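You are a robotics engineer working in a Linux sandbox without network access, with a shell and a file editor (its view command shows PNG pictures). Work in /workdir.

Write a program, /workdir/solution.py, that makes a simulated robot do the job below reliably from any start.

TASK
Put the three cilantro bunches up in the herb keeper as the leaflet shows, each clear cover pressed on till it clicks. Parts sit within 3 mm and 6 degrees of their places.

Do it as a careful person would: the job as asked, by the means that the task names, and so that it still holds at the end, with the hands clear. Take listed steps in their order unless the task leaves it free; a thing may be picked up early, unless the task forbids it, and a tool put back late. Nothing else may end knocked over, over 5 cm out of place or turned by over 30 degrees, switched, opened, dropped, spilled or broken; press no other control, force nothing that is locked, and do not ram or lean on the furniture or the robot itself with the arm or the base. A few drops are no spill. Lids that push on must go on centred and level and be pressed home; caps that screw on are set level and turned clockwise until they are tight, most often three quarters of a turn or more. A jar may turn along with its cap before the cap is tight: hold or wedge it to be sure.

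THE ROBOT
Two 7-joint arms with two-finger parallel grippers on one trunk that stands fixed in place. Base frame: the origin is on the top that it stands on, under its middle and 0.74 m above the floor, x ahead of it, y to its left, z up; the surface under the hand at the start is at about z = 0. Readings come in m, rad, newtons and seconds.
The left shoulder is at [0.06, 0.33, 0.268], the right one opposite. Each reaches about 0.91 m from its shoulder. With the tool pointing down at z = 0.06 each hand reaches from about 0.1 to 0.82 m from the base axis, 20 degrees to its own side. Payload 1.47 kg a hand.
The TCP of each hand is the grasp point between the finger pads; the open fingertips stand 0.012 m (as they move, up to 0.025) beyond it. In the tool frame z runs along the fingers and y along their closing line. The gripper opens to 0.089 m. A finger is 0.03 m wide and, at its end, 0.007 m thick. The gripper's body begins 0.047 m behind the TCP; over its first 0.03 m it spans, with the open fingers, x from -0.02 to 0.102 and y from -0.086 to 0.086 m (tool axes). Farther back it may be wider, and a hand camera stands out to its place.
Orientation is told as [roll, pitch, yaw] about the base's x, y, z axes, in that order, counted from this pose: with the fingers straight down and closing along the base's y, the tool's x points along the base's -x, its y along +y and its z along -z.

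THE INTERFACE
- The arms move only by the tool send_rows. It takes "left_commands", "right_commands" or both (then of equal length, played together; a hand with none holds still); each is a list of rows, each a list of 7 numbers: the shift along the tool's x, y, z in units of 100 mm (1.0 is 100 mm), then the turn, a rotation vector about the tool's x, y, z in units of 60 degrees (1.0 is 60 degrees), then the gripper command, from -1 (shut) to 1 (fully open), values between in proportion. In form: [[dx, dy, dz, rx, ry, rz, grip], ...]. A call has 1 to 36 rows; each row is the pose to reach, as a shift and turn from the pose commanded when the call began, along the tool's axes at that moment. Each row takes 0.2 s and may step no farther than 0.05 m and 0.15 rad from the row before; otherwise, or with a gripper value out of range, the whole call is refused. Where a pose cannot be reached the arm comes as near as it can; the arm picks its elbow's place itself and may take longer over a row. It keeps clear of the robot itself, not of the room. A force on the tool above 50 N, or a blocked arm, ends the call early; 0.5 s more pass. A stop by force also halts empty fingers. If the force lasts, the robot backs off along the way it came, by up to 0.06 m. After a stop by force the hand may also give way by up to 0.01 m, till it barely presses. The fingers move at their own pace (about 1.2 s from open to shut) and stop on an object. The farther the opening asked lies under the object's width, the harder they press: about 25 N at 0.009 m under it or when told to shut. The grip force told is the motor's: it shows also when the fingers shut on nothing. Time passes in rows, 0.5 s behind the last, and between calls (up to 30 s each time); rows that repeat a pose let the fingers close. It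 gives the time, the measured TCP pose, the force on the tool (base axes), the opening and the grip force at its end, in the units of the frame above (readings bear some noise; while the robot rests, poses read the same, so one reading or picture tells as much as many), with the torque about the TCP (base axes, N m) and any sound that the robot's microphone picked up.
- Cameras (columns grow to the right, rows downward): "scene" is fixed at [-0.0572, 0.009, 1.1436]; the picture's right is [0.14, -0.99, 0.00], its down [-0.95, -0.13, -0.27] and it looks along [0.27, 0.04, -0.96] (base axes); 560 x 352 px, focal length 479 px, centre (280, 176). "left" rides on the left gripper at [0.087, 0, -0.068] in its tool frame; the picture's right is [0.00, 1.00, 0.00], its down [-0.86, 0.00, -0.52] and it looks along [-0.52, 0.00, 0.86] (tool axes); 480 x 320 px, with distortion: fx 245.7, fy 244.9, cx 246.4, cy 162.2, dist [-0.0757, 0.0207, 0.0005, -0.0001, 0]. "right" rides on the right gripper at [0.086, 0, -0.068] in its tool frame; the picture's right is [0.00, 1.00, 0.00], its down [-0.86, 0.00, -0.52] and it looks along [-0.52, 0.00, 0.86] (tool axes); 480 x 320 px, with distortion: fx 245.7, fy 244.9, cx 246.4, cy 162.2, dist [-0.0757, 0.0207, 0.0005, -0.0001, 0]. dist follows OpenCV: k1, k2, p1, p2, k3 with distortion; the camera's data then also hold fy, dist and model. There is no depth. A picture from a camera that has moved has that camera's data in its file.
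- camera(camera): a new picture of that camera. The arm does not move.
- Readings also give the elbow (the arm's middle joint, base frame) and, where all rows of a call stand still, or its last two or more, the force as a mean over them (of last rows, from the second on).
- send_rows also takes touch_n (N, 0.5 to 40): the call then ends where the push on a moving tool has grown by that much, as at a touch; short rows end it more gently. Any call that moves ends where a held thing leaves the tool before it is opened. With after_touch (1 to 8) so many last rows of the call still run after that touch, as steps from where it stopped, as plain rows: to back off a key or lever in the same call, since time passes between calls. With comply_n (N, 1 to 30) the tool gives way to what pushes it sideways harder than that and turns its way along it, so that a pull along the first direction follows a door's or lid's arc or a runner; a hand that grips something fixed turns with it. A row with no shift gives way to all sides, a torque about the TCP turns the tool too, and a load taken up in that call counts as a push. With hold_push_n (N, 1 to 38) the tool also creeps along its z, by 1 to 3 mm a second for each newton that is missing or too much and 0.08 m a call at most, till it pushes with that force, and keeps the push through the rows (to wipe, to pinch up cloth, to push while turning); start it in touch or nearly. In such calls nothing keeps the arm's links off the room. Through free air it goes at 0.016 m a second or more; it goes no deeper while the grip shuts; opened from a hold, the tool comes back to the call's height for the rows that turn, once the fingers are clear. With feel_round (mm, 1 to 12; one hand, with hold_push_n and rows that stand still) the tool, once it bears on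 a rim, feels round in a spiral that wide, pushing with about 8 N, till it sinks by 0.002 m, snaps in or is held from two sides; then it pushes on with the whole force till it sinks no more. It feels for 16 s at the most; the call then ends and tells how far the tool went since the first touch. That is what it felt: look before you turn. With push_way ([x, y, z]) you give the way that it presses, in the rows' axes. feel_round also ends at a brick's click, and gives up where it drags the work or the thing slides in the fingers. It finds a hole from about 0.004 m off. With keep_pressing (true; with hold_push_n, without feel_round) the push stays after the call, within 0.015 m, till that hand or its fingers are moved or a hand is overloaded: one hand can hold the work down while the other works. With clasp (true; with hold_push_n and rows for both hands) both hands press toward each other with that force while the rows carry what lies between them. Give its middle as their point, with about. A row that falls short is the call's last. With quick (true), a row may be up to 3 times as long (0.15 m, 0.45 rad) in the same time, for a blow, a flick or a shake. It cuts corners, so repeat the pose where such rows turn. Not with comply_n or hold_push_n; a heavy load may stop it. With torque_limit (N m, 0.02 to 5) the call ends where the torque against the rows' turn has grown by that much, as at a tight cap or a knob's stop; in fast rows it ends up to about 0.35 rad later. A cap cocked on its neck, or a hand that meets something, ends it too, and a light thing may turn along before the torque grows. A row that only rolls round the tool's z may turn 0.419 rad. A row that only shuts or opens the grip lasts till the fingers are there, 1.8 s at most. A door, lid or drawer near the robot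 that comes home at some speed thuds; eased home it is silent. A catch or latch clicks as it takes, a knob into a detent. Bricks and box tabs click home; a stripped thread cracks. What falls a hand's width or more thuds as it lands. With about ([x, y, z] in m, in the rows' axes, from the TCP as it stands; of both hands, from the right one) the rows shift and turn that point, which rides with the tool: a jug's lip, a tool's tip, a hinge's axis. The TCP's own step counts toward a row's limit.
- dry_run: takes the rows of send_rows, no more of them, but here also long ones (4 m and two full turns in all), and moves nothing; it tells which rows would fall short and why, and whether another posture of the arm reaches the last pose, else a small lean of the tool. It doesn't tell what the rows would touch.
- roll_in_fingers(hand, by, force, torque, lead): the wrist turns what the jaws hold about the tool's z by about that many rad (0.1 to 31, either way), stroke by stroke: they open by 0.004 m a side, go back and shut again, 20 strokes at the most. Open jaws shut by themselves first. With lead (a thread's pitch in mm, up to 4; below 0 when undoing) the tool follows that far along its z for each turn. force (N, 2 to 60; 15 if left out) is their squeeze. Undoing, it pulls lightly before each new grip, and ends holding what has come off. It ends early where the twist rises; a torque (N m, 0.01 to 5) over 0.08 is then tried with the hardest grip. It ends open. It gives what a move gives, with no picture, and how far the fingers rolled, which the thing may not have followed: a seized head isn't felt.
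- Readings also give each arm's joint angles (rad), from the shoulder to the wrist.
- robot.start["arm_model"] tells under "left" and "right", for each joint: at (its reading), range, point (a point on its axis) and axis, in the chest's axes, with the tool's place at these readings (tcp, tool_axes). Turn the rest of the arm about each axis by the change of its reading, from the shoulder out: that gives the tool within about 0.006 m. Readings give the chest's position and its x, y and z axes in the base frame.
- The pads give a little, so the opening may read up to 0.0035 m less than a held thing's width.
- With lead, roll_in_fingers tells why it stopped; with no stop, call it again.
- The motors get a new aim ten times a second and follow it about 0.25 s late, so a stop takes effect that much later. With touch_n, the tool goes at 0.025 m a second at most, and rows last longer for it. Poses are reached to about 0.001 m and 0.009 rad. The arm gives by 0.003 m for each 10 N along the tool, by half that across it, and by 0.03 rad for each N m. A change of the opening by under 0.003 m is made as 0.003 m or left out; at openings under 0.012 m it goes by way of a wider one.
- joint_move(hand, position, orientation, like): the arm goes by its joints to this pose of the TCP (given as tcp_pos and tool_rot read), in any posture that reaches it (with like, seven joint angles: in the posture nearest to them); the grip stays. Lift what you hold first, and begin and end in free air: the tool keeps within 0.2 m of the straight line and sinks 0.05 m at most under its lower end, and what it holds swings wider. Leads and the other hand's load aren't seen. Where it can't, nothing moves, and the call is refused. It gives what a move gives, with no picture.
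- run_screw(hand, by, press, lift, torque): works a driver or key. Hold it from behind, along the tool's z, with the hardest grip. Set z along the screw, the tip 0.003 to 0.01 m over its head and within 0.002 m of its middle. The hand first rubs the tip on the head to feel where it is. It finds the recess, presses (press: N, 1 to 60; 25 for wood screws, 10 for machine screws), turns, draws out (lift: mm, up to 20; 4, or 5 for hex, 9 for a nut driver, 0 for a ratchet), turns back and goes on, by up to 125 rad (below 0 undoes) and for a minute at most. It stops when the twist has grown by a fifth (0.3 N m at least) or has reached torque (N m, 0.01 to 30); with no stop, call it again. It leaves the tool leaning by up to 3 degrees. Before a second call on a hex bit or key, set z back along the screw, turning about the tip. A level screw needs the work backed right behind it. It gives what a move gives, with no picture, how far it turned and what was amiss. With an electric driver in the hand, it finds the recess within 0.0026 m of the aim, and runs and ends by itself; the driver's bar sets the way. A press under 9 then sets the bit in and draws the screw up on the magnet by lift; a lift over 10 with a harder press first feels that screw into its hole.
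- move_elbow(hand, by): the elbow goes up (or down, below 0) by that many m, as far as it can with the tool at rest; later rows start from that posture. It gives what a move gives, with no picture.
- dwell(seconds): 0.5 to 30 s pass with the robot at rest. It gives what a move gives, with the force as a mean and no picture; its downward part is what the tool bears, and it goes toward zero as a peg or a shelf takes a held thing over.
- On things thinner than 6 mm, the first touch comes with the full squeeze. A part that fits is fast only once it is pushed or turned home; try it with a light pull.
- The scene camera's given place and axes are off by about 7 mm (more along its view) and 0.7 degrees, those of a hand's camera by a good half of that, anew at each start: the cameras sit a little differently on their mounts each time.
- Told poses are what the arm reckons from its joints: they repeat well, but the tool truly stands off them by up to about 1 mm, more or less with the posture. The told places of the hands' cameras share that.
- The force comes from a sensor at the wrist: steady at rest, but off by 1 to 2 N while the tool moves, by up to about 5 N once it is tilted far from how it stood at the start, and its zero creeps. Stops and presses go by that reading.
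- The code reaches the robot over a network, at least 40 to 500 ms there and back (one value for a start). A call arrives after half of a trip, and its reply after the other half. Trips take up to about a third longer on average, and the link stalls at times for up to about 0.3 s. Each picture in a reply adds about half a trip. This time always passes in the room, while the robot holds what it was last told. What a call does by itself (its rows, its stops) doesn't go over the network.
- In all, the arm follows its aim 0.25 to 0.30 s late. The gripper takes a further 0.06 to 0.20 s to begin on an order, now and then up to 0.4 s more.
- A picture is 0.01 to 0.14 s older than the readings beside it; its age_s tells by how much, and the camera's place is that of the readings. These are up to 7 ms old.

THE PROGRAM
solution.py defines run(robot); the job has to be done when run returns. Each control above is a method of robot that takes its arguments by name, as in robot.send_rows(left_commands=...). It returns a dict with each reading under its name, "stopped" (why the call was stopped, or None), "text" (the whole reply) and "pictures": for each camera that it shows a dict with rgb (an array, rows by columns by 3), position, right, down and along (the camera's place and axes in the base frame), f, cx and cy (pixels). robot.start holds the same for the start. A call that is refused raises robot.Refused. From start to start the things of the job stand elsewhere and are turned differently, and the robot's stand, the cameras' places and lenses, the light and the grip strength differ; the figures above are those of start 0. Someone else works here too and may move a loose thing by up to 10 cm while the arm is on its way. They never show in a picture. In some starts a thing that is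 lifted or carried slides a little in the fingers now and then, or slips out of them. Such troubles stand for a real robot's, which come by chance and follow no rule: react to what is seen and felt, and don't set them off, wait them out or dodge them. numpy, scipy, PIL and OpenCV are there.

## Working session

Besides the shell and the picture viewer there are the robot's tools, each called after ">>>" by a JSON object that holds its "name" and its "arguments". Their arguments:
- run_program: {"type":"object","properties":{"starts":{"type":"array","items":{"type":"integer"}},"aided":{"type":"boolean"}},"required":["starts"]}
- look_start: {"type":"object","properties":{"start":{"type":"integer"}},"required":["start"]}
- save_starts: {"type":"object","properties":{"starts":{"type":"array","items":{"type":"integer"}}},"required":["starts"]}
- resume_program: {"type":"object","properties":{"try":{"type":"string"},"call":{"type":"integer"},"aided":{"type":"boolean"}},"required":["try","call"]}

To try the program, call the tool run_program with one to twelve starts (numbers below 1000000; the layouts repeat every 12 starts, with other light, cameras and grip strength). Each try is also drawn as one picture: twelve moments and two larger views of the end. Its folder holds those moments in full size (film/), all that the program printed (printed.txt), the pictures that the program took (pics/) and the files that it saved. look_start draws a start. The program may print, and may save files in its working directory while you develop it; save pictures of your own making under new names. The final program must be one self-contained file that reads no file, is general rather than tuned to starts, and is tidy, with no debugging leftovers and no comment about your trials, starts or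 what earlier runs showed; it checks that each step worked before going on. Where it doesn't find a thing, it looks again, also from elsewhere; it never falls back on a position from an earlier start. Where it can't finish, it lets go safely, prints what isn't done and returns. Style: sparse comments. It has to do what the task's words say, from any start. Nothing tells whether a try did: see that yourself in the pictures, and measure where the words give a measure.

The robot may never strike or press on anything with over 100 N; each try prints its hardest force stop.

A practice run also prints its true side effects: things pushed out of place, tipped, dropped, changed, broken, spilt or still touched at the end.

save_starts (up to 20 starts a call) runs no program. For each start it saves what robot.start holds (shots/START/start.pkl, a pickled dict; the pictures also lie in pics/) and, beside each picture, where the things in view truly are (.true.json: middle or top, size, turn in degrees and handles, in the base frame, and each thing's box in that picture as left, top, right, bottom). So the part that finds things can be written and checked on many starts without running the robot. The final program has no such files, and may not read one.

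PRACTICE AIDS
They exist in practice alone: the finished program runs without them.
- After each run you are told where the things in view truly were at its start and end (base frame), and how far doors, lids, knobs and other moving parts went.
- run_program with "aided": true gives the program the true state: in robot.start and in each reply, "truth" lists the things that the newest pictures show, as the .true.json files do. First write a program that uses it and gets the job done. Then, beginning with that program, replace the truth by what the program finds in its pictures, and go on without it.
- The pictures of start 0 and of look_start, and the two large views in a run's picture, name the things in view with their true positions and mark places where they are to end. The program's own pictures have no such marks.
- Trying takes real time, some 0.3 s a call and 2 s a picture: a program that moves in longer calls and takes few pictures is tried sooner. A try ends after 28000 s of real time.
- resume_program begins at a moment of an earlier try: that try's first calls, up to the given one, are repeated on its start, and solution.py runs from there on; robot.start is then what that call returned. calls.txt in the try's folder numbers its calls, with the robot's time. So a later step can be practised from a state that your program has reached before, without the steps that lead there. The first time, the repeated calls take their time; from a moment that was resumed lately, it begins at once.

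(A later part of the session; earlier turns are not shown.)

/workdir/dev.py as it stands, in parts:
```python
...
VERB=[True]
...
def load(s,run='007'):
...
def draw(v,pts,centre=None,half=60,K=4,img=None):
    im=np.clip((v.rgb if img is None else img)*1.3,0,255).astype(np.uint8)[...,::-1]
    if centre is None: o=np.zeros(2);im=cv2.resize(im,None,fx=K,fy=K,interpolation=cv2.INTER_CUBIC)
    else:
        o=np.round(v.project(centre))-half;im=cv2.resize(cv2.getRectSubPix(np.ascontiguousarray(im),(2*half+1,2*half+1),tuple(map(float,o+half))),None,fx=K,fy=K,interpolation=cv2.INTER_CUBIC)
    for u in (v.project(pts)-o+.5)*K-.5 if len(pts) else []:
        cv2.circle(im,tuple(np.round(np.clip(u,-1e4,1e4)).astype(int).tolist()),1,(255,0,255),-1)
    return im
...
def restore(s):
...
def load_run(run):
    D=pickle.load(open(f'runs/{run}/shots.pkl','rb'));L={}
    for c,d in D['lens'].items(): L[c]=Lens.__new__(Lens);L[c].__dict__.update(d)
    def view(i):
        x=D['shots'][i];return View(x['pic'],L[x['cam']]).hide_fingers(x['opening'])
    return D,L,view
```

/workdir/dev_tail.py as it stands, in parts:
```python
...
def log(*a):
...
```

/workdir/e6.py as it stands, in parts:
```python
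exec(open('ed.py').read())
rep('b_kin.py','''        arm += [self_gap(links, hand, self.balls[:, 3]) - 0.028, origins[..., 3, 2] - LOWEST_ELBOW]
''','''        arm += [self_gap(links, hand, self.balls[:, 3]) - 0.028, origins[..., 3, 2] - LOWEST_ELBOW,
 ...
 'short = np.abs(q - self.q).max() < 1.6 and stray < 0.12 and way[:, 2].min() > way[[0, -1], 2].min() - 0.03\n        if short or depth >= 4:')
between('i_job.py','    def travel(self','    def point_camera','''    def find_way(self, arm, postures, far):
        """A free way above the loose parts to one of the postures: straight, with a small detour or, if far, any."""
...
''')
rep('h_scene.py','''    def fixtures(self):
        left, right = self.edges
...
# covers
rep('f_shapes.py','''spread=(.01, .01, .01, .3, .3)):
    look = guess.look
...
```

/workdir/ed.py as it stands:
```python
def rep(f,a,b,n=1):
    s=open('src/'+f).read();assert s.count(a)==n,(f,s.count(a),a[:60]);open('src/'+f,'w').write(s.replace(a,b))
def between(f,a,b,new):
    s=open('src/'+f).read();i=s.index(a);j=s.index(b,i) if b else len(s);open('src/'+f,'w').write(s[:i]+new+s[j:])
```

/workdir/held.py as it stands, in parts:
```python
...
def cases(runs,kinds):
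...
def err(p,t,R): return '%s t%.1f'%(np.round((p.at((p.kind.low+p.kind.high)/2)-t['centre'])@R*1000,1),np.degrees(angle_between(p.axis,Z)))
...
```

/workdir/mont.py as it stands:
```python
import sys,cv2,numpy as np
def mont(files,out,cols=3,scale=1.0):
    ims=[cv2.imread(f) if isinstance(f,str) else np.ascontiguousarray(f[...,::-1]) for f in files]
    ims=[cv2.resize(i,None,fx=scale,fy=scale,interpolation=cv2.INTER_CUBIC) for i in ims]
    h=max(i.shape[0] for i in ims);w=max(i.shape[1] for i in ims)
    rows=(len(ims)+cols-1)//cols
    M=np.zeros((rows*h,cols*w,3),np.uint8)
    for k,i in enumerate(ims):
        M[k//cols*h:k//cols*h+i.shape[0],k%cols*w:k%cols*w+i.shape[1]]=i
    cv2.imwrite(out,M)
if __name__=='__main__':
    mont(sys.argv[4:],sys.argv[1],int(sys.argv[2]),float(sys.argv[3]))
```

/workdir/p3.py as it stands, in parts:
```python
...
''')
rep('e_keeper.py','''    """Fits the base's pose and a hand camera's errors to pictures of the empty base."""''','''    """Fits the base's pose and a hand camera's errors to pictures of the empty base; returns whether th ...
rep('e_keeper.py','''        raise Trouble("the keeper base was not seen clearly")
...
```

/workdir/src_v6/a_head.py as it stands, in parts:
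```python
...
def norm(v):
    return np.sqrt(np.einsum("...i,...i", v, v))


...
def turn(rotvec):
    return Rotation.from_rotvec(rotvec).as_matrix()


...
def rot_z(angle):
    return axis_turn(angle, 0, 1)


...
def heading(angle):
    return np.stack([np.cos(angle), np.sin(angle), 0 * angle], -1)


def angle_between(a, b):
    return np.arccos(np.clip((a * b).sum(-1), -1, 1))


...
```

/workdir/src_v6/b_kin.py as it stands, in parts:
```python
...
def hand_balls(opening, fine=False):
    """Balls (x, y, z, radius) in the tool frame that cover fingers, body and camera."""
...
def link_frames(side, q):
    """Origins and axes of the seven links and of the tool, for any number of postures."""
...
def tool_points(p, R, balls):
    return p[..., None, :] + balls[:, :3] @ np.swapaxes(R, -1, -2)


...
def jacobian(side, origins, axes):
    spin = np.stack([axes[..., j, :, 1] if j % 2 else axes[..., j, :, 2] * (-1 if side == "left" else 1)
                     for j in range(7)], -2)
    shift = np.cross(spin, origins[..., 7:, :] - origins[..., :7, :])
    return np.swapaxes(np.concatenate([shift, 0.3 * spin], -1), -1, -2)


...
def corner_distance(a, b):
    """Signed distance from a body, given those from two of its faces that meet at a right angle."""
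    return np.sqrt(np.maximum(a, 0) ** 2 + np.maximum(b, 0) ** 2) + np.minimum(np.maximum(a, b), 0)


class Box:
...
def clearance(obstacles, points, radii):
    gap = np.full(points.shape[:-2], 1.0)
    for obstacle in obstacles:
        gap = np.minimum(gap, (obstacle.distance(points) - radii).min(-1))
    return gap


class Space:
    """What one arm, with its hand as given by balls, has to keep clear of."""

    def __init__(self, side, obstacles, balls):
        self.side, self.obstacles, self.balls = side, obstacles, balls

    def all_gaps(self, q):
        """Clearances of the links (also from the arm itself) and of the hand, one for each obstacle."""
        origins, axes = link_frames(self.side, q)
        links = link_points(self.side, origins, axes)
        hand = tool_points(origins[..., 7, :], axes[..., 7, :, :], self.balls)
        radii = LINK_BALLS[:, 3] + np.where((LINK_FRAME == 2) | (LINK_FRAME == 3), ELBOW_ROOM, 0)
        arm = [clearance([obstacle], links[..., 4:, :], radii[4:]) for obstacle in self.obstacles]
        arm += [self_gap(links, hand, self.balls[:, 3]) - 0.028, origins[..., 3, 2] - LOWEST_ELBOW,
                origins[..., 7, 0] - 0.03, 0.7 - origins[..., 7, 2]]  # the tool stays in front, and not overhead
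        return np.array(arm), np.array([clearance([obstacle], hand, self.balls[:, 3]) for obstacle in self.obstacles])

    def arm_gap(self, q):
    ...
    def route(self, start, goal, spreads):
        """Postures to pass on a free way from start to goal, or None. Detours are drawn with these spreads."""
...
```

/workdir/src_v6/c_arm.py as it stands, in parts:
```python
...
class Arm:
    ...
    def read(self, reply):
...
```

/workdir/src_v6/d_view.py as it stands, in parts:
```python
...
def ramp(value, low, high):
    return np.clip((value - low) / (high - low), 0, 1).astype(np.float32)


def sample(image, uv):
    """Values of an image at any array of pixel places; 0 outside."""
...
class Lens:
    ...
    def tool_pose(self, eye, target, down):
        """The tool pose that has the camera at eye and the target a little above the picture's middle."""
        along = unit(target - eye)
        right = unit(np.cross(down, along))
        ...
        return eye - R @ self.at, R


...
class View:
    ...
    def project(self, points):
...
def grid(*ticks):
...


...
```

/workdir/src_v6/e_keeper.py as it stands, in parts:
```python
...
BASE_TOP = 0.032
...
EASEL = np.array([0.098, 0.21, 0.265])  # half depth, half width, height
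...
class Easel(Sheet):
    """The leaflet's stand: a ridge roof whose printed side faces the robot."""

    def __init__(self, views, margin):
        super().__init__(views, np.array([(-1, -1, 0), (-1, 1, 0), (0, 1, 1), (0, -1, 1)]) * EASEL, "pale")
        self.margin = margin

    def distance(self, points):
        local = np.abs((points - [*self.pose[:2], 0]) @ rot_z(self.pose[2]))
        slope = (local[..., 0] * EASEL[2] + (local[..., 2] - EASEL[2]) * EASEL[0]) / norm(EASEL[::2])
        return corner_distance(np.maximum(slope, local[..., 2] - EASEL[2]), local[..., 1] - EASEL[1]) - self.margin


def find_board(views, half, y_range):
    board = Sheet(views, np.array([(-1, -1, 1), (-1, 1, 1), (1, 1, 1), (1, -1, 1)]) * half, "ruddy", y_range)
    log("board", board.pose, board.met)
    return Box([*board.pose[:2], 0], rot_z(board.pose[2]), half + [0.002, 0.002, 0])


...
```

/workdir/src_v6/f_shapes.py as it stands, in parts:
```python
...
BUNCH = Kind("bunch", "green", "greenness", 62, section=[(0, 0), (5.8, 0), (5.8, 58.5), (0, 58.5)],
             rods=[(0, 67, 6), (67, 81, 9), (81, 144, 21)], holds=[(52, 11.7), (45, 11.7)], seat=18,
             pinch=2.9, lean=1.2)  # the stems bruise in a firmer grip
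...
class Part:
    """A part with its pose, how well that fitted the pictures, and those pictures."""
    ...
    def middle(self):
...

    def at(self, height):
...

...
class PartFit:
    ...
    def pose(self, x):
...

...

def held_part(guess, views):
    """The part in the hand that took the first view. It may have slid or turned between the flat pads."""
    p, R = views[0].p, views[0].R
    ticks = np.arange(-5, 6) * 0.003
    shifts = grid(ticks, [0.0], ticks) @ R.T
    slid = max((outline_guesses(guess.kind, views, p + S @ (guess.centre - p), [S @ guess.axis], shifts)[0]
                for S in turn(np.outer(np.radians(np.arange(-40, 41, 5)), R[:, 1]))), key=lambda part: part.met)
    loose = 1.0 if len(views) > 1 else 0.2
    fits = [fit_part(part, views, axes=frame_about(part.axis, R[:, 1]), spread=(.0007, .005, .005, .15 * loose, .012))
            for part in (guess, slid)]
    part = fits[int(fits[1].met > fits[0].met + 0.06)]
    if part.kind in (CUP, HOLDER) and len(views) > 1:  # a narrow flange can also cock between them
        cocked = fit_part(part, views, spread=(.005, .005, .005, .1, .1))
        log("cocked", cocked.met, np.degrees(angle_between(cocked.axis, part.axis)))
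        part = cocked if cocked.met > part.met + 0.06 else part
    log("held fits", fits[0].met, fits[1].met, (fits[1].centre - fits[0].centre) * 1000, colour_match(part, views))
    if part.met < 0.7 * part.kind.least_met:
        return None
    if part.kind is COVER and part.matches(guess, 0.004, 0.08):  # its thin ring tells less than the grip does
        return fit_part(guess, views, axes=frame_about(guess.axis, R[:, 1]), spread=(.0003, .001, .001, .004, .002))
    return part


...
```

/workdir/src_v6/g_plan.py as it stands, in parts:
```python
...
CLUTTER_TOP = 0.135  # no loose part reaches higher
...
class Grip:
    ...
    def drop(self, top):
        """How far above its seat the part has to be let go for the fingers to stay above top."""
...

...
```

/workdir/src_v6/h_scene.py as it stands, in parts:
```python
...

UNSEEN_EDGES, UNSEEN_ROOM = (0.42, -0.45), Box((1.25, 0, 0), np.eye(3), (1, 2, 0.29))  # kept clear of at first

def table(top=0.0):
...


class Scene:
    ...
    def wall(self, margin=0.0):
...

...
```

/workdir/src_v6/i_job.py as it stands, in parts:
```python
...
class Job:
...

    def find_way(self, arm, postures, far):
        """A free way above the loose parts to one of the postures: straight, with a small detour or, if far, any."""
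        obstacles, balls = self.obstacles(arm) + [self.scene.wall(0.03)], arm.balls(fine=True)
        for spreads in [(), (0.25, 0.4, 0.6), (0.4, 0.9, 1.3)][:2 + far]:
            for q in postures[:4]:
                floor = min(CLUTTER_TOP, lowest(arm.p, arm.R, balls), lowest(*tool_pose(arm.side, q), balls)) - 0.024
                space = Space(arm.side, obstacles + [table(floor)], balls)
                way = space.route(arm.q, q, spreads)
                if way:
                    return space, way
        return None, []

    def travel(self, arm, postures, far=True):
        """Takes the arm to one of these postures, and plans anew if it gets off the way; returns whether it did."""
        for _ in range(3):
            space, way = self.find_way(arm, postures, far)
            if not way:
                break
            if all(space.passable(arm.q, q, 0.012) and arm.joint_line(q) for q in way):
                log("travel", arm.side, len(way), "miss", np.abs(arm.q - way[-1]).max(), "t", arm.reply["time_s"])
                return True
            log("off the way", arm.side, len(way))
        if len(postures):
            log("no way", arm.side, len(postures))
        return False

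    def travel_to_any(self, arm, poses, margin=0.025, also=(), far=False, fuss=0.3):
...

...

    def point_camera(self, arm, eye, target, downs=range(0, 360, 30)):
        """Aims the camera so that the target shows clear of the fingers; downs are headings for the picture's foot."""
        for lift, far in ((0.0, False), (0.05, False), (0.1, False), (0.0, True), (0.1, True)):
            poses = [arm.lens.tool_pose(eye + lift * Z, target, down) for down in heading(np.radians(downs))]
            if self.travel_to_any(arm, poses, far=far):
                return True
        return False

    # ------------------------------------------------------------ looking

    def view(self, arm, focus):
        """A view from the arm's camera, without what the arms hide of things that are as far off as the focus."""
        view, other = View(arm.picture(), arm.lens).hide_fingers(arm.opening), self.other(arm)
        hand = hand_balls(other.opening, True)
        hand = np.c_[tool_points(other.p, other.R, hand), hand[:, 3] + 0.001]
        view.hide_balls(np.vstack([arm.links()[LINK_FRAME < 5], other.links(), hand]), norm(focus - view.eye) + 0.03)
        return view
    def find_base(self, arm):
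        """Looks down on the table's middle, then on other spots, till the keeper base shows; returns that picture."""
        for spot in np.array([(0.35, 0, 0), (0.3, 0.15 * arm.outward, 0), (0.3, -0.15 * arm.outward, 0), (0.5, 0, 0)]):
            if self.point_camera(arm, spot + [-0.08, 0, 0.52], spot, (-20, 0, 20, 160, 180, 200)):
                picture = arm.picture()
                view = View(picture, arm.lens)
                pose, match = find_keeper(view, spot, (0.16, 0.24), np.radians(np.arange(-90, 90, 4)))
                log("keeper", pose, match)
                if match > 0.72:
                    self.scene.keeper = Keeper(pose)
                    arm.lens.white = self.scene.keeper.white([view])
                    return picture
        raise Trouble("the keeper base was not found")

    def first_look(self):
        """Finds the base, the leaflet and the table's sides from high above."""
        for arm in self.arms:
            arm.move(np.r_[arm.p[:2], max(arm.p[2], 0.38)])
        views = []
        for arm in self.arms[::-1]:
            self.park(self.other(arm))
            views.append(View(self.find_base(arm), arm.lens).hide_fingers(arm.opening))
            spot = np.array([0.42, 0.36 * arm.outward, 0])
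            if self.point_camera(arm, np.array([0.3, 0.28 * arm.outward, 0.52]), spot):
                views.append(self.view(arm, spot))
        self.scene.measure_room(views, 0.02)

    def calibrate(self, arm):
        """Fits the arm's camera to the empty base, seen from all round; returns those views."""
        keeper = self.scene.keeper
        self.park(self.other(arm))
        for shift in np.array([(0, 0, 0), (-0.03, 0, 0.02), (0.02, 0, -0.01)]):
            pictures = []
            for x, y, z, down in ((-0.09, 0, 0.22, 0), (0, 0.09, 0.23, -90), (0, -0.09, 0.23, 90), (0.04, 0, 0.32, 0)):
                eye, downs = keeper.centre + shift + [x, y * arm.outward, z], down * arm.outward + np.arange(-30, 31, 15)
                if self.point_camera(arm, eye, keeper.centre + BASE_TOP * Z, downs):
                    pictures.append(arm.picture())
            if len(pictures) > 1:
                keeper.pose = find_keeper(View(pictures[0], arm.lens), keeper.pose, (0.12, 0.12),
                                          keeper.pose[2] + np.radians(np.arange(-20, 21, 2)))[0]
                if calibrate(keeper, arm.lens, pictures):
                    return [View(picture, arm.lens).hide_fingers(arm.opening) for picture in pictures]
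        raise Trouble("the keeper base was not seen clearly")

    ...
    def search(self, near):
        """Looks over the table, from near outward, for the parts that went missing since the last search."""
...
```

```bash
cd /workdir && sed -n '345,366p' runs/031_start209/log.txt | cut -c1-250;  sed -n '438,453p' runs/031_start210/log.txt | cut -c1-250; grep -n "^room" runs/031_start204/log.txt; cat > t.py <<'E'
exec(open('dev.py').read())
J=pickle.load(open('js.pkl','rb'));F=[]
for d,side,q0,q,q1,t,c0,c1 in J:
    o,A=link_frames(side,q);o1,_=link_frames(side,q1)
    s=np.linalg.svd(jacobian(side,o,A))[1].min()
    if np.abs(q1-q0).max()<.002 or norm(o1[7]-o[7])>.01 or abs(o[3,1])<.125: continue
    F.append((s,np.abs(q1-q).max(),norm(o1[3]-o[3])))
F=np.array(F)
for lo,hi in ((0,.005),(.005,.01),(.01,.02),(.02,.03),(.03,.05),(.05,.08),(.08,.12),(.12,1)):
    k=(F[:,0]>=lo)&(F[:,0]<hi);print(lo,k.sum(),np.percentile(F[k,1],[50,90,100]) if k.any() else '',np.percentile(F[k,2],[50,90,100]) if k.any() else '')
print('elbow y')
G=np.array([(abs(link_frames(s,q)[0][3,1]),link_frames(s,q)[0][3,0],link_frames(s,q)[0][3,2],norm(link_frames(s,q)[0][3]-link_frames(s,q1)[0][3])) for d,s,q0,q,q1,*_ in J if np.abs(q1-q0).max()>.002])
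print(np.unique(G[G[:,0]<.125].round(2),axis=0))
D=pickle.load(open('runs/031_start204/shots.pkl','rb'));j=restore(D['snaps'][9])
for d,side,q0,q,q1,t,c0,c1 in J:
    if d.endswith('204') and side=='left' and 1042<t<1054:
        sp=Space('left',[j.scene.easel],hand_balls(.0888,True));print(t,q0,q,q1,[x[0].round(3) for x in sp.all_gaps(np.array([q0,q,q1]))],tool_pose('left',q1))
print(j.scene.easel.pose)
T=np.array([(np.abs(q1-q0).max(),b[5]-a[5],b[6]-a[7]) for a,b in zip(J,J[1:]) for q0,q1 in [(b[2],b[4])] if a[1]==b[1] and np.abs(a[4]-b[2]).max()<.002 and np.abs(q1-q0).max()>.002 and b[6]-a[7]<.05])
for lo in (0,.2,.4,.6,.8,1,1.3): k=(T[:,0]>lo)&(T[:,0]<lo+.2);print(lo,k.sum(),np.median(T[k,1]) if k.any() else '')
E
timeout 200 python3 t.py
```

```text
confirm bunch [0.233, -0.3649, 0.0306] [0.9989, -0.0124, 0.0462] 1 met 0.6696 0.0
   TRUE before bunch [0.242, -0.364, 0.03] tilt 90 est-true [-0.2, -0.7, 3.1] 86.4
at part [0.8299, 0.522, 0.4931] [-0.5, -0.5, 0.1]
shut 0.0112 10.3 [-0.5, -0.6, 0.3]
lifted 0.0112 10.1 [-0.9, -0.4, -0.5]
travel right 2 miss 0.0154 t 594.2
put 1 1.6934 [-0.1574, 0.8925, -0.4226] [-0.0734, 0.4162, 0.9063]
travel left 1 miss 0.052 t 598.1
watcher [0.9063, 0.0, 0.4226] 0.23 across 0.9855 sight 0.0187 behind 0.0687
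  pic 77 call 298
  pic 78 call 299
held fits 0.3523 0.4182 [1.9, -10.5, 19.5] 0.0
hold [1.3, -6.8, 22.2] 20.9628
   TRUE held bunch [0.299, -0.071, 0.199] tilt 8 est-true [2.7, -12.2, 21.6] 20.9
travel left 1 miss 0.0076 t 602.5
TROUBLE there is no way to the keeper with the bunch None
travel right 3 miss 0.0304 t 611.5
  MOVED call 314 send_rows cilantro bunch [0.253, -0.33, 0.035] 74
  MOVED call 315 send_rows cilantro bunch [0.244, -0.267, 0.03] 90
  MOVED call 315 send_rows cilantro bunch [0.25, -0.336, 0.03] 79
TROUBLE a part was set down just anywhere [0.2698, -0.3401, 0.4209]
travel right 2 miss 0.0291 t 677.9
at part [0.5278, 0.0776, -0.203] [0.2, 0.2, -0.1]
shut 0.0113 5.7 [0.3, 0.2, -0.3]
lifted 0.0113 5.6 [0.1, 0.1, -1.4]
travel right 1 miss 0.0096 t 781.9
put 2 1.6376 [-0.8517, 0.31, -0.4226] [0.3971, -0.1445, -0.9063]
travel left 1 miss 0.0062 t 786.0
watcher [0.417, 0.8047, 0.4226] 0.23 across 0.9918 sight 0.0176 behind 0.0887
  pic 100 call 384
  pic 101 call 385
held fits 0.3826 0.4572 [-11.3, 4.3, -1.2] 0.0
hold [-13.8, 4.7, -1.0] 17.0243
   TRUE held bunch [0.337, -0.156, 0.197] tilt 14 est-true [-4.7, 1.8, 1.1] 17.3
travel left 1 miss 0.0073 t 789.7
TROUBLE there is no way to the keeper with the bunch None
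travel right 2 miss 0.0054 t 798.6
lay down [0.19, -0.173, 0.021] [1.0, 0.0, 0.0]
13:room [0.5569, 0.2868, -0.0946] 0.4296 [0.548, -0.491]
62:room [0.5617, 0.2876, -0.0967] 0.4635 [0.545, -0.491]
0 1 [0.0443 0.0443 0.0443] [0.0003 0.0003 0.0003]
0.005 6 [0.041  0.0717 0.0793] [0.0027 0.0152 0.0206]
0.01 38 [0.046  0.0979 0.366 ] [0.0022 0.006  0.0199]
0.02 30 [0.0554 0.0993 0.1356] [0.0024 0.0104 0.0173]
0.03 112 [0.0308 0.081  0.2711] [0.003  0.0092 0.0262]
0.05 244 [0.0259 0.0782 1.9906] [0.0028 0.0112 0.1854]
0.08 730 [0.0217 0.0683 0.7468] [0.0027 0.01   0.134 ]
0.12 893 [0.0161 0.052  0.2753] [0.0023 0.0098 0.0413]
elbow y
[[0.07 0.12 0.4  0.01]
 [0.07 0.13 0.39 0.  ]
 [0.07 0.13 0.4  0.01]
 [0.08 0.12 0.41 0.01]
 [0.08 0.18 0.38 0.04]
 [0.08 0.18 0.38 0.07]
 [0.08 0.18 0.38 0.08]
 [0.08 0.18 0.38 0.09]
 [0.08 0.18 0.38 0.1 ]
 [0.08 0.18 0.38 0.15]
 [0.09 0.12 0.43 0.01]
 [0.09 0.17 0.4  0.01]
 [0.09 0.18 0.4  0.  ]
 [0.1  0.1  0.45 0.  ]
 [0.1  0.1  0.45 0.01]
 [0.1  0.13 0.45 0.01]
 [0.1  0.19 0.4  0.01]
 [0.1  0.19 0.41 0.03]
 [0.11 0.08 0.47 0.  ]
 [0.11 0.09 0.46 0.  ]
 [0.11 0.1  0.46 0.01]
 [0.11 0.1  0.47 0.01]
 [0.11 0.11 0.46 0.  ]
 [0.11 0.12 0.46 0.  ]
 [0.11 0.13 0.45 0.  ]
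 [0.11 0.13 0.45 0.05]
 [0.11 0.13 0.46 0.  ]
 [0.11 0.15 0.45 0.  ]
 [0.11 0.16 0.44 0.  ]
 [0.11 0.16 0.44 0.01]
 [0.11 0.18 0.43 0.  ]
 [0.11 0.2  0.41 0.  ]
 [0.12 0.08 0.48 0.01]
 [0.12 0.09 0.47 0.01]
 [0.12 0.09 0.48 0.01]
 [0.12 0.1  0.47 0.01]
 [0.12 0.1  0.48 0.  ]
 [0.12 0.11 0.47 0.  ]
 [0.12 0.13 0.47 0.  ]
 [0.12 0.14 0.46 0.  ]
 [0.12 0.14 0.46 0.01]
 [0.12 0.17 0.45 0.  ]]
1044.5 [ 0.637 -0.901 -0.297  2.126 -0.246  1.881 -0.674] [ 0.2579  0.0561  0.2441  1.3653 -0.5529  2.0229 -1.762 ] [ 0.307  0.059  0.195  1.361 -0.553  2.026 -1.766] [array([0.339, 0.281, 0.281]), array([0.275, 0.163, 0.163])] (array([0.4668, 0.2622, 0.4637]), array([[-0.5178, -0.8536, -0.0573],
       [-0.7252,  0.4024,  0.5587],
       [-0.4539,  0.3308, -0.8274]]))
1046.8 [ 0.307  0.059  0.195  1.361 -0.553  2.026 -1.766] [-0.1211  1.0132  0.7853  0.6046 -0.8598  2.1647 -2.85  ] [-0.073  0.983  0.745  0.538 -0.834  2.204 -2.843] [array([0.281, 0.106, 0.117]), array([0.163, 0.027, 0.036])] (array([0.6262, 0.3287, 0.2684]), array([[-0.9218, -0.0317, -0.3864],
       [-0.1588,  0.9401,  0.3017],
       [ 0.3537,  0.3395, -0.8716]]))
1051.4 [-0.075  0.981  0.747  0.541 -0.834  2.203 -2.843] [-0.2465  0.8298  0.7075  0.8159 -0.5634  1.9103 -1.8637] [-0.225  0.827  0.668  0.803 -0.545  1.913 -1.876] [array([0.118, 0.122, 0.123]), array([0.036, 0.026, 0.027])] (array([0.6488, 0.3245, 0.266 ]), array([[-0.5021, -0.8248, -0.26  ],
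       [-0.8646,  0.4848,  0.1317],
       [ 0.0175,  0.291 , -0.9566]]))
1053.5 [-0.225  0.827  0.668  0.803 -0.545  1.913 -1.876] [-0.4179  0.6786  0.6679  1.0908 -0.2929  1.6175 -0.8845] [-0.396  0.672  0.63   1.086 -0.269  1.62  -0.897] [array([0.123, 0.111, 0.111]), array([0.027, 0.034, 0.033])] (array([0.6572, 0.3261, 0.2621]), array([[ 0.4981, -0.8551, -0.1438],
       [-0.8671, -0.4906, -0.0864],
       [ 0.0033,  0.1677, -0.9858]]))
[ 0.5617  0.2876 -0.0967]
0 11 1.099999999999909
0.2 82 1.3999999999999773
0.4 66 1.600000000000012
0.6 94 1.7999999999999545
0.8 317 1.900000000000091
1 170 2.199999999999818
1.3 77 2.5
```

```bash
cd /workdir && grep -h -B2 "TRUE held" runs/031_*/log.txt runs/029_*/log.txt runs/024_*/log.txt | grep -v "^--" | paste - - - | python3 -c "
import sys,re,numpy as np
for l in sys.stdin:
    m=re.search(r'held fits (\S+) (\S+) .*hold (\[.*?\]) (\S+).*TRUE held (.*?) \[.*tilt (\d+) est-true (\[.*?\]) (\S+)',l)
    if not m: continue
    h=np.linalg.norm(eval(m[3]));e=np.linalg.norm(eval(m[7]))
    if h>4.5 or e>4.5 or float(m[4])>5: print(m[5],m[1],m[2],'hold %.0f'%h,m[4][:4],'true tilt',m[6],'est',m[8],'err',m[7])
" | sort; cat > t.py <<'E'
exec(open('dev.py').read())
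ims=[]
for run,ii in (('031_start209',(77,78)),('031_start210',(100,101))):
    D,L,view=load_run(run)
    for i in ii:
        v=view(i);v0=view(ii[0]);ims.append(draw(v,[],v0.p,100,3))
cv2.imwrite('v/a.png',np.vstack([np.hstack(ims[:2]),np.hstack(ims[2:])]))
E
timeout 100 python3 t.py
```

```text
bunch 0.171 0.1729 hold 0 0.0 true tilt 1 est 0.2 err [-0.2, 0.3, -8.0]
bunch 0.2506 0.2509 hold 0 0.0 true tilt 6 est 0.1 err [2.6, -3.1, -2.0]
bunch 0.2918 0.172 hold 0 0.0 true tilt 4 est 0.2 err [2.5, -4.0, 0.2]
bunch 0.2925 0.2925 hold 0 0.0 true tilt 6 est 0.1 err [4.1, -4.3, 0.5]
bunch 0.3262 0.3455 hold 0 0.0 true tilt 2 est 0.2 err [3.2, -3.0, -2.1]
bunch 0.3274 0.2586 hold 0 0.0 true tilt 2 est 0.2 err [-1.6, 0.6, 8.8]
bunch 0.3455 0.1052 hold 0 0.0 true tilt 1 est 0.2 err [2.7, -3.4, -2.1]
bunch 0.3523 0.4182 hold 23 20.9 true tilt 8 est 20.9 err [2.7, -12.2, 21.6]
bunch 0.3538 0.3857 hold 0 0.0 true tilt 1 est 0.2 err [0.1, 0.1, 9.8]
bunch 0.3683 0.3759 hold 2 5.36 true tilt 1 est 5.5 err [-5.5, 2.8, 2.1]
bunch 0.3697 0.3697 hold 6 5.50 true tilt 5 est 5.8 err [-2.4, 1.4, 0.1]
bunch 0.3716 0.0816 hold 5 2.24 true tilt 3 est 2.4 err [0.5, -0.9, 3.7]
bunch 0.3801 0.3684 hold 4 3.30 true tilt 0 est 3.4 err [-4.1, 1.7, 1.3]
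bunch 0.3826 0.4572 hold 15 17.0 true tilt 14 est 17.3 err [-4.7, 1.8, 1.1]
bunch 0.3934 0.363 hold 5 1.52 true tilt 1 est 1.6 err [-1.7, 2.5, 3.4]
bunch 0.4237 0.2117 hold 6 5.32 true tilt 4 est 5.0 err [-2.1, 2.1, 1.0]
bunch 0.4482 0.4479 hold 5 4.10 true tilt 1 est 4.0 err [-3.3, 2.4, 0.1]
cover 0.4277 0.469 hold 10 2.63 true tilt 5 est 2.5 err [-1.6, 1.2, 0.8]
cover 0.5027 0.5036 hold 5 1.15 true tilt 1 est 1.0 err [0.4, 0.9, 2.3]
cover 0.5148 0.5127 hold 5 0.49 true tilt 0 est 0.3 err [-1.5, -0.2, 0.6]
cup 0.2847 0.3002 hold 5 4.77 true tilt 8 est 4.7 err [0.6, -2.1, 1.0]
cup 0.3689 0.3691 hold 3 6.18 true tilt 7 est 6.2 err [0.6, -0.4, 1.6]
cup 0.4059 0.2206 hold 3 2.92 true tilt 5 est 3.0 err [0.4, -3.7, 3.6]
cup 0.49 0.1962 hold 4 10.4 true tilt 2 est 10.6 err [-1.4, -0.7, 1.6]
stem holder 0.386 0.4596 hold 11 9.52 true tilt 13 est 9.7 err [0.1, 0.1, 1.0]
stem holder 0.5388 0.5374 hold 5 4.18 true tilt 4 est 4.2 err [0.1, -0.5, -0.4]
```

View /workdir/v/a.png

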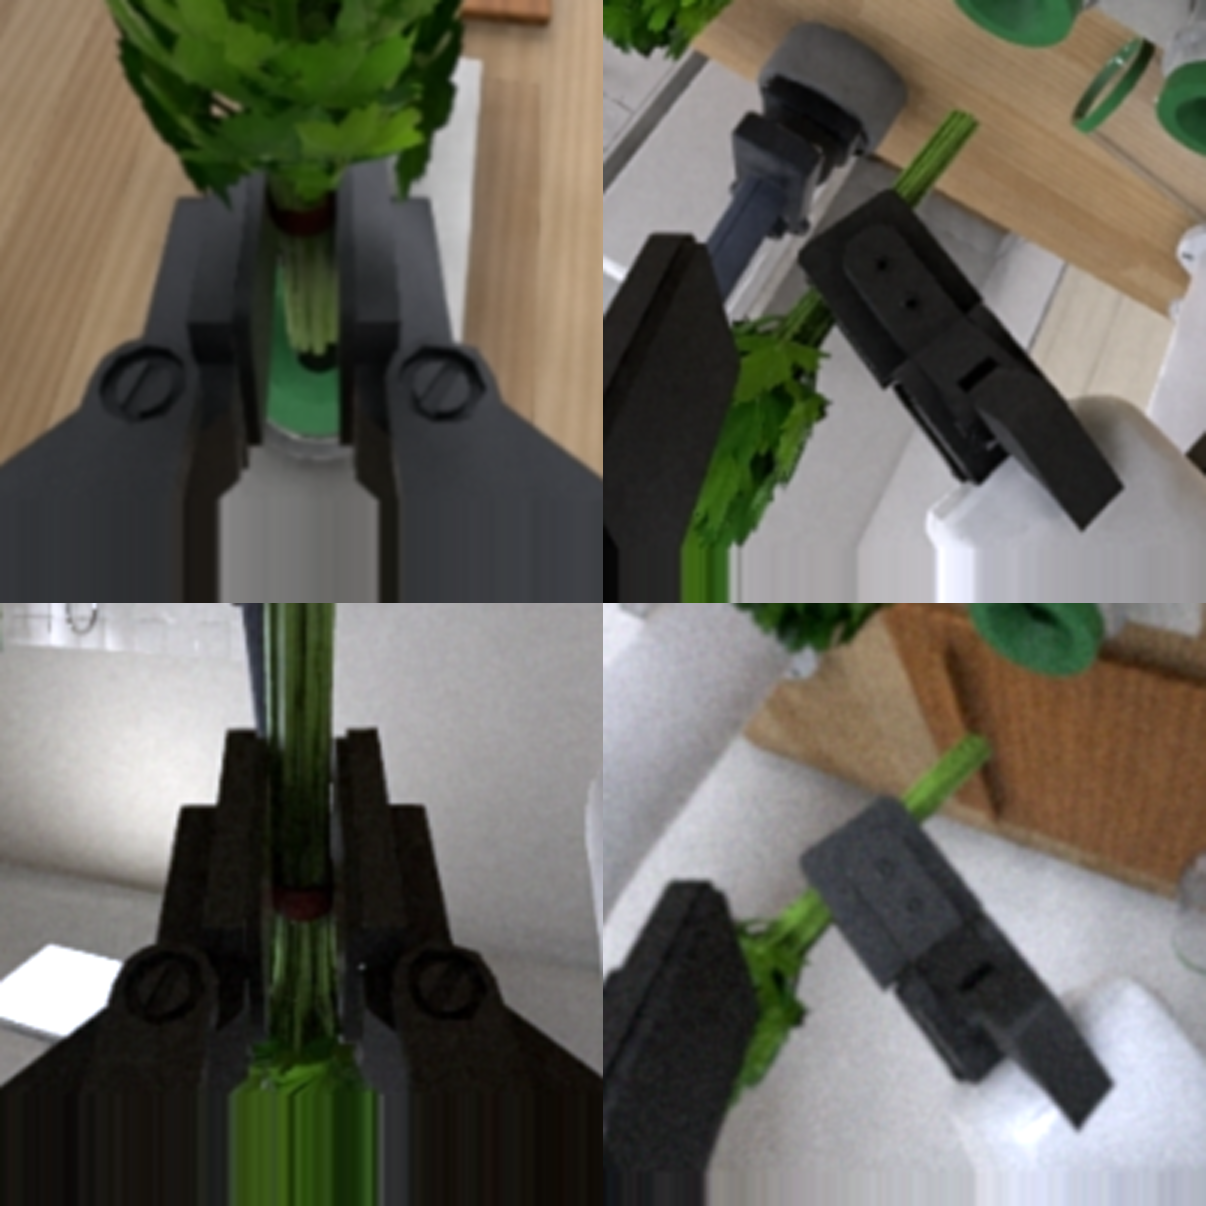

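```bash
cd /workdir && cat > e7.py <<'E'
exec(open('ed.py').read())
rep('b_kin.py','''    """What one arm, with its hand as given by balls, has to keep clear of."""

    def __init__(self, side, obstacles, balls):
        self.side, self.obstacles, self.balls = side, obstacles, balls
''','''    """What one arm, with its hand as given by balls, has to keep clear of; fences are for the hand alone."""

    def __init__(self, side, obstacles, balls, fences=()):
        self.side, self.obstacles, self.balls, self.fences = side, obstacles, balls, list(fences)
''')
rep('b_kin.py','''        return np.array(arm), np.array([clearance([obstacle], hand, self.balls[:, 3]) for obstacle in self.obstacles])
''','''        hand = [clearance([obstacle], hand, self.balls[:, 3]) for obstacle in self.obstacles + self.fences]
        return np.array(arm), np.array(hand)
''')
between('i_job.py','    def find_way(','    def travel(','''    def find_way(self, arm, postures, far):
        """A free way above the loose parts to one of the postures: straight, with a small detour or, if far, any.

        If it can be, a load is kept over the near part of the table, where it stays within reach should it drop."""
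        obstacles, balls = self.obstacles(arm), arm.balls(fine=True)
        searches = [(), (0.25, 0.4, 0.6), (0.4, 0.9, 1.3)][:2 + far]
        for spreads, close in [(s, True) for s in searches if arm.grip] + [(s, False) for s in searches]:
            for q in postures[:4]:
                ends = [tool_points(*pose, balls) for pose in ((arm.p, arm.R), tool_pose(arm.side, q))]
                floor = min(CLUTTER_TOP, (np.array(ends)[..., 2] - balls[:, 3]).min()) - 0.024
                front = max(0.56, np.max(ends, (0, 1))[0] + 0.04)
                fences = [self.scene.wall(0.03)] + close * [Box((front + 1, 0, 0), np.eye(3), (1, 2, 2))]
                space = Space(arm.side, obstacles + [table(floor)], balls, fences)
                way = space.route(arm.q, q, spreads)
                if way:
                    log("way", spreads, close, len(way))
                    return space, way
        return None, []

''')
rep('h_scene.py','(0.42, -0.45)','(0.42, -0.48)')
between('i_job.py','    def point_camera','    # ------------------------------------------------------------ looking','''    def point_camera(self, arm, eye, target, downs=range(0, 360, 30), needed=False):
        """Aims the camera so that the target shows clear of the fingers; downs are headings for the picture's foot."""
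        for far in (False, True)[:1 + needed]:
            for lift in (0.0, 0.05, 0.1):
                poses = [arm.lens.tool_pose(eye + lift * Z, target, down) for down in heading(np.radians(downs))]
                if self.travel_to_any(arm, poses, far=far):
                    return True
        return False

''')
rep('i_job.py','(-20, 0, 20, 160, 180, 200)):','(-20, 0, 20, 160, 180, 200), needed=True):')
rep('i_job.py','0.52]), spot):','0.52]), spot, needed=True):')
rep('i_job.py','keeper.centre + BASE_TOP * Z, downs):','keeper.centre + BASE_TOP * Z, downs, needed=len(pictures) < 2):')
between('e_keeper.py','''        local = np.abs((points - [*self.pose[:2], 0]) @ rot_z(self.pose[2]))''','def find_board','''        x, y, z = np.moveaxis((points - [*self.pose[:2], 0]) @ rot_z(self.pose[2]), -1, 0)
        slope = ((z - EASEL[2]) * EASEL[0] - x * EASEL[2]) / norm(EASEL[::2])
        return corner_distance(np.maximum(slope, z - EASEL[2] - 0.025), np.abs(y) - EASEL[1]) - self.margin


''')
rep('e_keeper.py','"""The leaflet\'s stand: a ridge roof whose printed side faces the robot."""','"""The leaflet\'s stand, whose sloping printed side faces the robot; all room behind that is kept clear of."""')
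rep('f_shapes.py','''def held_part(guess, views):
    """The part in the hand that took the first view. It may have slid or turned between the flat pads."""
    p, R = views[0].p, views[0].R
''','''def held_bunch(guess, p, R, view):
    """The bunch in the hand at p, R, traced by its stems in a view from the side."""
    angle, slide, aside = grid(np.radians(np.arange(-40, 41, 2)), np.arange(-7, 8) * 0.002, np.arange(-3, 4) * 0.002).T
    pinched = (p - guess.centre) @ guess.axis
    axes = turn(angle[:, None] * R[:, 1]) @ guess.axis
    across = np.cross(axes, R[:, 1])
    centres = guess.at(pinched) + (slide - pinched)[:, None] * axes + aside[:, None] * across
    stems = centres[:, None] + np.arange(BUNCH.low + 0.001, 0.012, 0.002)[:, None] * axes[:, None]
    colour, shown = cv2.blur(view.leafy, (3, 3)), 1.0
    evidence = -0.3
    for offset, weight in ((-0.009, -0.5), (-0.003, 0.5), (0.003, 0.5), (0.009, -0.5)):
        uv = view.project(stems + offset * across[:, None])
        evidence, shown = evidence + weight * sample(colour, uv), shown * sample(view.open, uv)
    score = (evidence * shown).sum(1) - 0.5 * ((angle / 0.3) ** 2 + (slide / 0.012) ** 2 + (aside / 0.005) ** 2)
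    weights = np.exp((score - score.max()) / 0.15)
    log("stems", score.max(), np.degrees(angle[score.argmax()]), slide[score.argmax()], aside[score.argmax()])
    return Part(BUNCH, weights @ centres / weights.sum(), weights @ axes) if score.max() > 1.5 else None


def held_part(guess, views):
    """The part in the hand that took the first view. It may have slid or turned between the flat pads."""
    p, R = views[0].p, views[0].R
    if guess.kind is BUNCH:
        return held_bunch(guess, p, R, views[1]) if len(views) > 1 else None
''')
E
cp -r src /tmp/src_before; python3 e7.py; cat > t.py <<'E'
exec(open('held.py').read())
VERB[0]=False;out=[];log=lambda *a:out.append(a)
E=[];C=[]
for run,pics,g,views,t in cases([f'029_start{s}' for s in (114,118,121,122,127,128,129,143)]+[d[5:] for d in sorted(glob.glob('runs/031_*'))],['bunch']):
    R=views[0].R;out.clear();a=held_part(g,views) or g
    E.append([[norm((p.middle()-t['centre']))*1000,abs(np.degrees(angle_between(p.axis,Z))-t['tilt'])] for p in (g,a)])
    if max(E[-1][0][0],E[-1][1][0])>3.5 or (out and out[-1][1]<2.5): print(run,pics,t['tilt'],'g',err(g,t,R),'| new',err(a,t,R),np.round(out[-1][1:],3) if out else '')
E=np.array(E);print(len(E),np.sqrt((E**2).mean(0)),E.max(0))
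E
timeout 280 python3 t.py
```

```text
029_start114 [103, 104] 1 g [-7.3  0.2 -0. ] t0.1 | new [-1.7  0.2  1.4] t0.0 [ 8.391  0.    -0.006  0.   ]
029_start118 [150, 151] 5 g [ 0.9 -0.1 -5.6] t0.1 | new [ 8.9 -0.1 -1.5] t4.7 [ 8.79  -4.     0.008  0.004]
029_start121 [87, 88] 2 g [ 2.  -0.1 -4.3] t0.1 | new [ 2.3 -0.1  0.6] t2.3 [ 7.48  -2.     0.     0.004]
029_start121 [98, 99] 3 g [ 7.7  0.  -4.8] t0.2 | new [1.9 0.  0.6] t1.9 [ 7.748  2.    -0.008  0.004]
029_start122 [100, 101] 1 g [-0.4  0.7 -1.8] t0.3 | new [ 4.9  0.7 -1.1] t0.3 [8.692 0.    0.006 0.002]
029_start127 [102, 103] 2 g [ 8.3 -0.5 -1.4] t0.3 | new [ 1.9 -0.5  1.9] t2.0 [11.204  2.    -0.008  0.002]
029_start128 [74, 75] 1 g [-3.1  0.8 -4.8] t0.1 | new [ 1.7  0.8 -0.2] t1.2 [ 7.937 -2.     0.004  0.006]
029_start128 [85, 86] 2 g [ 0.1 -0.2 -2.6] t0.2 | new [ 4.5 -0.2  1.6] t3.9 [ 9.492 -4.     0.004  0.004]
029_start128 [96, 97] 2 g [ 1.   0.5 -1.9] t0.2 | new [-4.4  0.5 -0.5] t2.0 [10.232  2.     0.004 -0.002]
029_start129 [66, 67] 1 g [ 1.7 -1.4  1. ] t0.1 | new [-4.3 -1.4 -0.6] t0.2 [8.056 0.    0.008 0.   ]
029_start143 [114, 115] 1 g [ 0.7 -0.9  5. ] t0.2 | new [ 3.5 -0.9  1.3] t2.5 [ 8.657 -2.     0.004 -0.004]
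031_start204 [72, 73] 4 g [ 0.8 -1.2 -4.6] t0.2 | new [-5.4 -1.2 -1.5] t3.3 [ 7.781  4.     0.006 -0.004]
031_start204 [173, 174] 1 g [0.8 0.5 0.2] t0.1 | new [ 3.2  0.5 -2.5] t0.1 [ 8.959  0.     0.002 -0.002]
031_start207 [63, 64] 1 g [-0.8 -1.3 -0.2] t0.1 | new [-9.  -1.3 -2.4] t0.1 [8.619 0.    0.01  0.   ]
031_start207 [77, 78] 0 g [ 0.6 -0.9  0.2] t0.1 | new [-4.4 -0.9 -1.1] t0.1 [9.726 0.    0.006 0.   ]
031_start207 [91, 92] 3 g [ 0.2 -0.7 -2. ] t0.2 | new [ 4.1 -0.7 -1.1] t1.7 [ 8.521 -2.     0.006  0.002]
031_start208 [84, 85] 6 g [-2.9  0.3 -3.2] t0.1 | new [ 4.8  0.3 -0.7] t6.4 [ 9.751 -6.     0.008  0.002]
031_start209 [66, 67] 2 g [-0.7 -0.1  1.9] t0.2 | new [-4.4 -0.1  0.2] t2.1 [ 9.657 -2.     0.004  0.   ]
031_start209 [77, 78] 8 g [-1.2  0.7 -3.4] t0.2 | new [ 5.6  0.7 -1.4] t7.8 [ 9.609 -8.     0.006  0.002]
031_start209 [89, 90] 5 g [-0.3  0.3 -4.4] t0.2 | new [-1.7  0.3  0.7] t5.9 [ 9.832  6.     0.    -0.004]
031_start210 [78, 79] 0 g [-3.8  0.1 -1.3] t0.3 | new [ 8.5  0.1 -1. ] t2.4 [ 4.545 -4.     0.012  0.002]
031_start210 [100, 101] 14 g [  4.1   1.6 -12.8] t0.1 | new [ 3.8  1.6 -6.4] t6.1 [ 5.586  6.    -0.002 -0.004]
031_start210 [112, 113] 0 g [ 0.1  2.  -0.1] t0.2 | new [-3.2  2.   1.2] t2.1 [ 9.144  2.     0.002 -0.002]
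031_start213 [65, 66] 1 g [0.5 1.3 1.6] t0.2 | new [-3.4  1.3  0.5] t0.1 [7.829 0.    0.002 0.   ]
031_start213 [73, 74] 1 g [-0.4 -0.5  1.6] t0.2 | new [ 5.2 -0.5  0.1] t0.2 [9.509 0.    0.006 0.   ]
031_start214 [134, 135] 4 g [ 1.8  0.7 -4.1] t0.3 | new [0.9 0.7 0. ] t0.2 [ 7.914  0.    -0.002 -0.004]
031_start215 [86, 87] 1 g [ 0.8 -1.8  2.3] t0.1 | new [-4.1 -1.8 -1.1] t0.1 [9.316 0.    0.006 0.002]
49 [[3.949  2.9819]
 [3.9656 1.6833]] [[13.497  13.8559]
 [ 9.4353  7.9473]]
```

```bash
cd /workdir && cat > t.py <<'E'
exec(open('held.py').read())
VERB[0]=False
C=[(run,g,views,t) for run,pics,g,views,t in cases([f'029_start{s}' for s in (114,118,121,122,127,128,129,143)]+[d[5:] for d in sorted(glob.glob('runs/031_*'))],['bunch']) if len(views)>1]
def hb(guess,p,R,view,ch,thr,top,pa):
    angle, slide, aside = grid(np.radians(np.arange(-40, 41, 2)), np.arange(-7, 8) * 0.002, np.arange(-3, 4) * 0.002).T
    pinched = (p - guess.centre) @ guess.axis
    axes = turn(angle[:, None] * R[:, 1]) @ guess.axis
    across = np.cross(axes, R[:, 1])
    centres = guess.at(pinched) + (slide - pinched)[:, None] * axes + aside[:, None] * across
    H=np.arange(BUNCH.low + 0.001, 0.03, 0.002)
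    stems = centres[:, None] + H[:, None] * axes[:, None]
    colour, shown = cv2.blur(ch(view), (3, 3)), 1.0*(H+slide[:,None]<top)
    evidence = -thr
    for offset, weight in ((-0.009, -0.5), (-0.003, 0.5), (0.003, 0.5), (0.009, -0.5)):
        uv = view.project(stems + offset * across[:, None])
        evidence, shown = evidence + weight * sample(colour, uv), shown * sample(view.open, uv)
    score = (evidence * shown).sum(1) - 0.5 * ((angle / pa) ** 2 + (slide / 0.012) ** 2 + (aside / 0.005) ** 2)
    weights = np.exp((score - score.max()) / 0.15)
    return Part(BUNCH, weights @ centres / weights.sum(), weights @ axes,score.max())
for name,ch in (('leafy',lambda v:v.leafy),('green',lambda v:v.green),('mix',lambda v:v.green*ramp(v.warmth,.3,.55))):
  for thr,top,pa in ((.3,.012,.4),(.45,.012,.4),(.3,.018,.4)):
    E=[]
    for run,g,views,t in C:
        a=hb(g,views[0].p,views[0].R,views[1],ch,thr,top,pa);e=(a.middle()-t['centre'])*1000
        E.append([e[2],norm(e[:2]),abs(np.degrees(angle_between(a.axis,Z))-t['tilt']),a.met])
    E=np.array(E);print(name,thr,top,'z mean %.1f'%E[:,0].mean(),np.sqrt((E[:,:3]**2).mean(0)).round(1),np.abs(E[:,:3]).max(0).round(1),'min score %.1f'%E[:,3].min())
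E
timeout 280 python3 t.py
```

```text
leafy 0.3 0.012 z mean 0.3 [0.8 2.1 1.8] [2.  8.4 9. ] min score 2.7
leafy 0.45 0.012 z mean 1.2 [1.4 2.3 2.1] [ 3.1 10.4 10.9] min score 0.7
leafy 0.3 0.018 z mean 0.3 [0.8 1.9 1.7] [1.9 8.2 9. ] min score 3.9
green 0.3 0.012 z mean -0.1 [1.  1.9 1.6] [3.  6.6 7.2] min score 6.6
green 0.45 0.012 z mean 0.8 [1.3 2.  1.8] [4.  8.6 9.4] min score 4.2
green 0.3 0.018 z mean -0.1 [1.  1.7 1.3] [2.7 5.2 6. ] min score 5.7
mix 0.3 0.012 z mean 0.1 [0.9 1.8 1.6] [3.  6.1 6.9] min score 5.3
mix 0.45 0.012 z mean 0.9 [1.3 2.  1.9] [ 3.9  9.  10. ] min score 3.1
mix 0.3 0.018 z mean 0.1 [0.8 1.7 1.3] [2.5 5.3 6.1] min score 5.5
```

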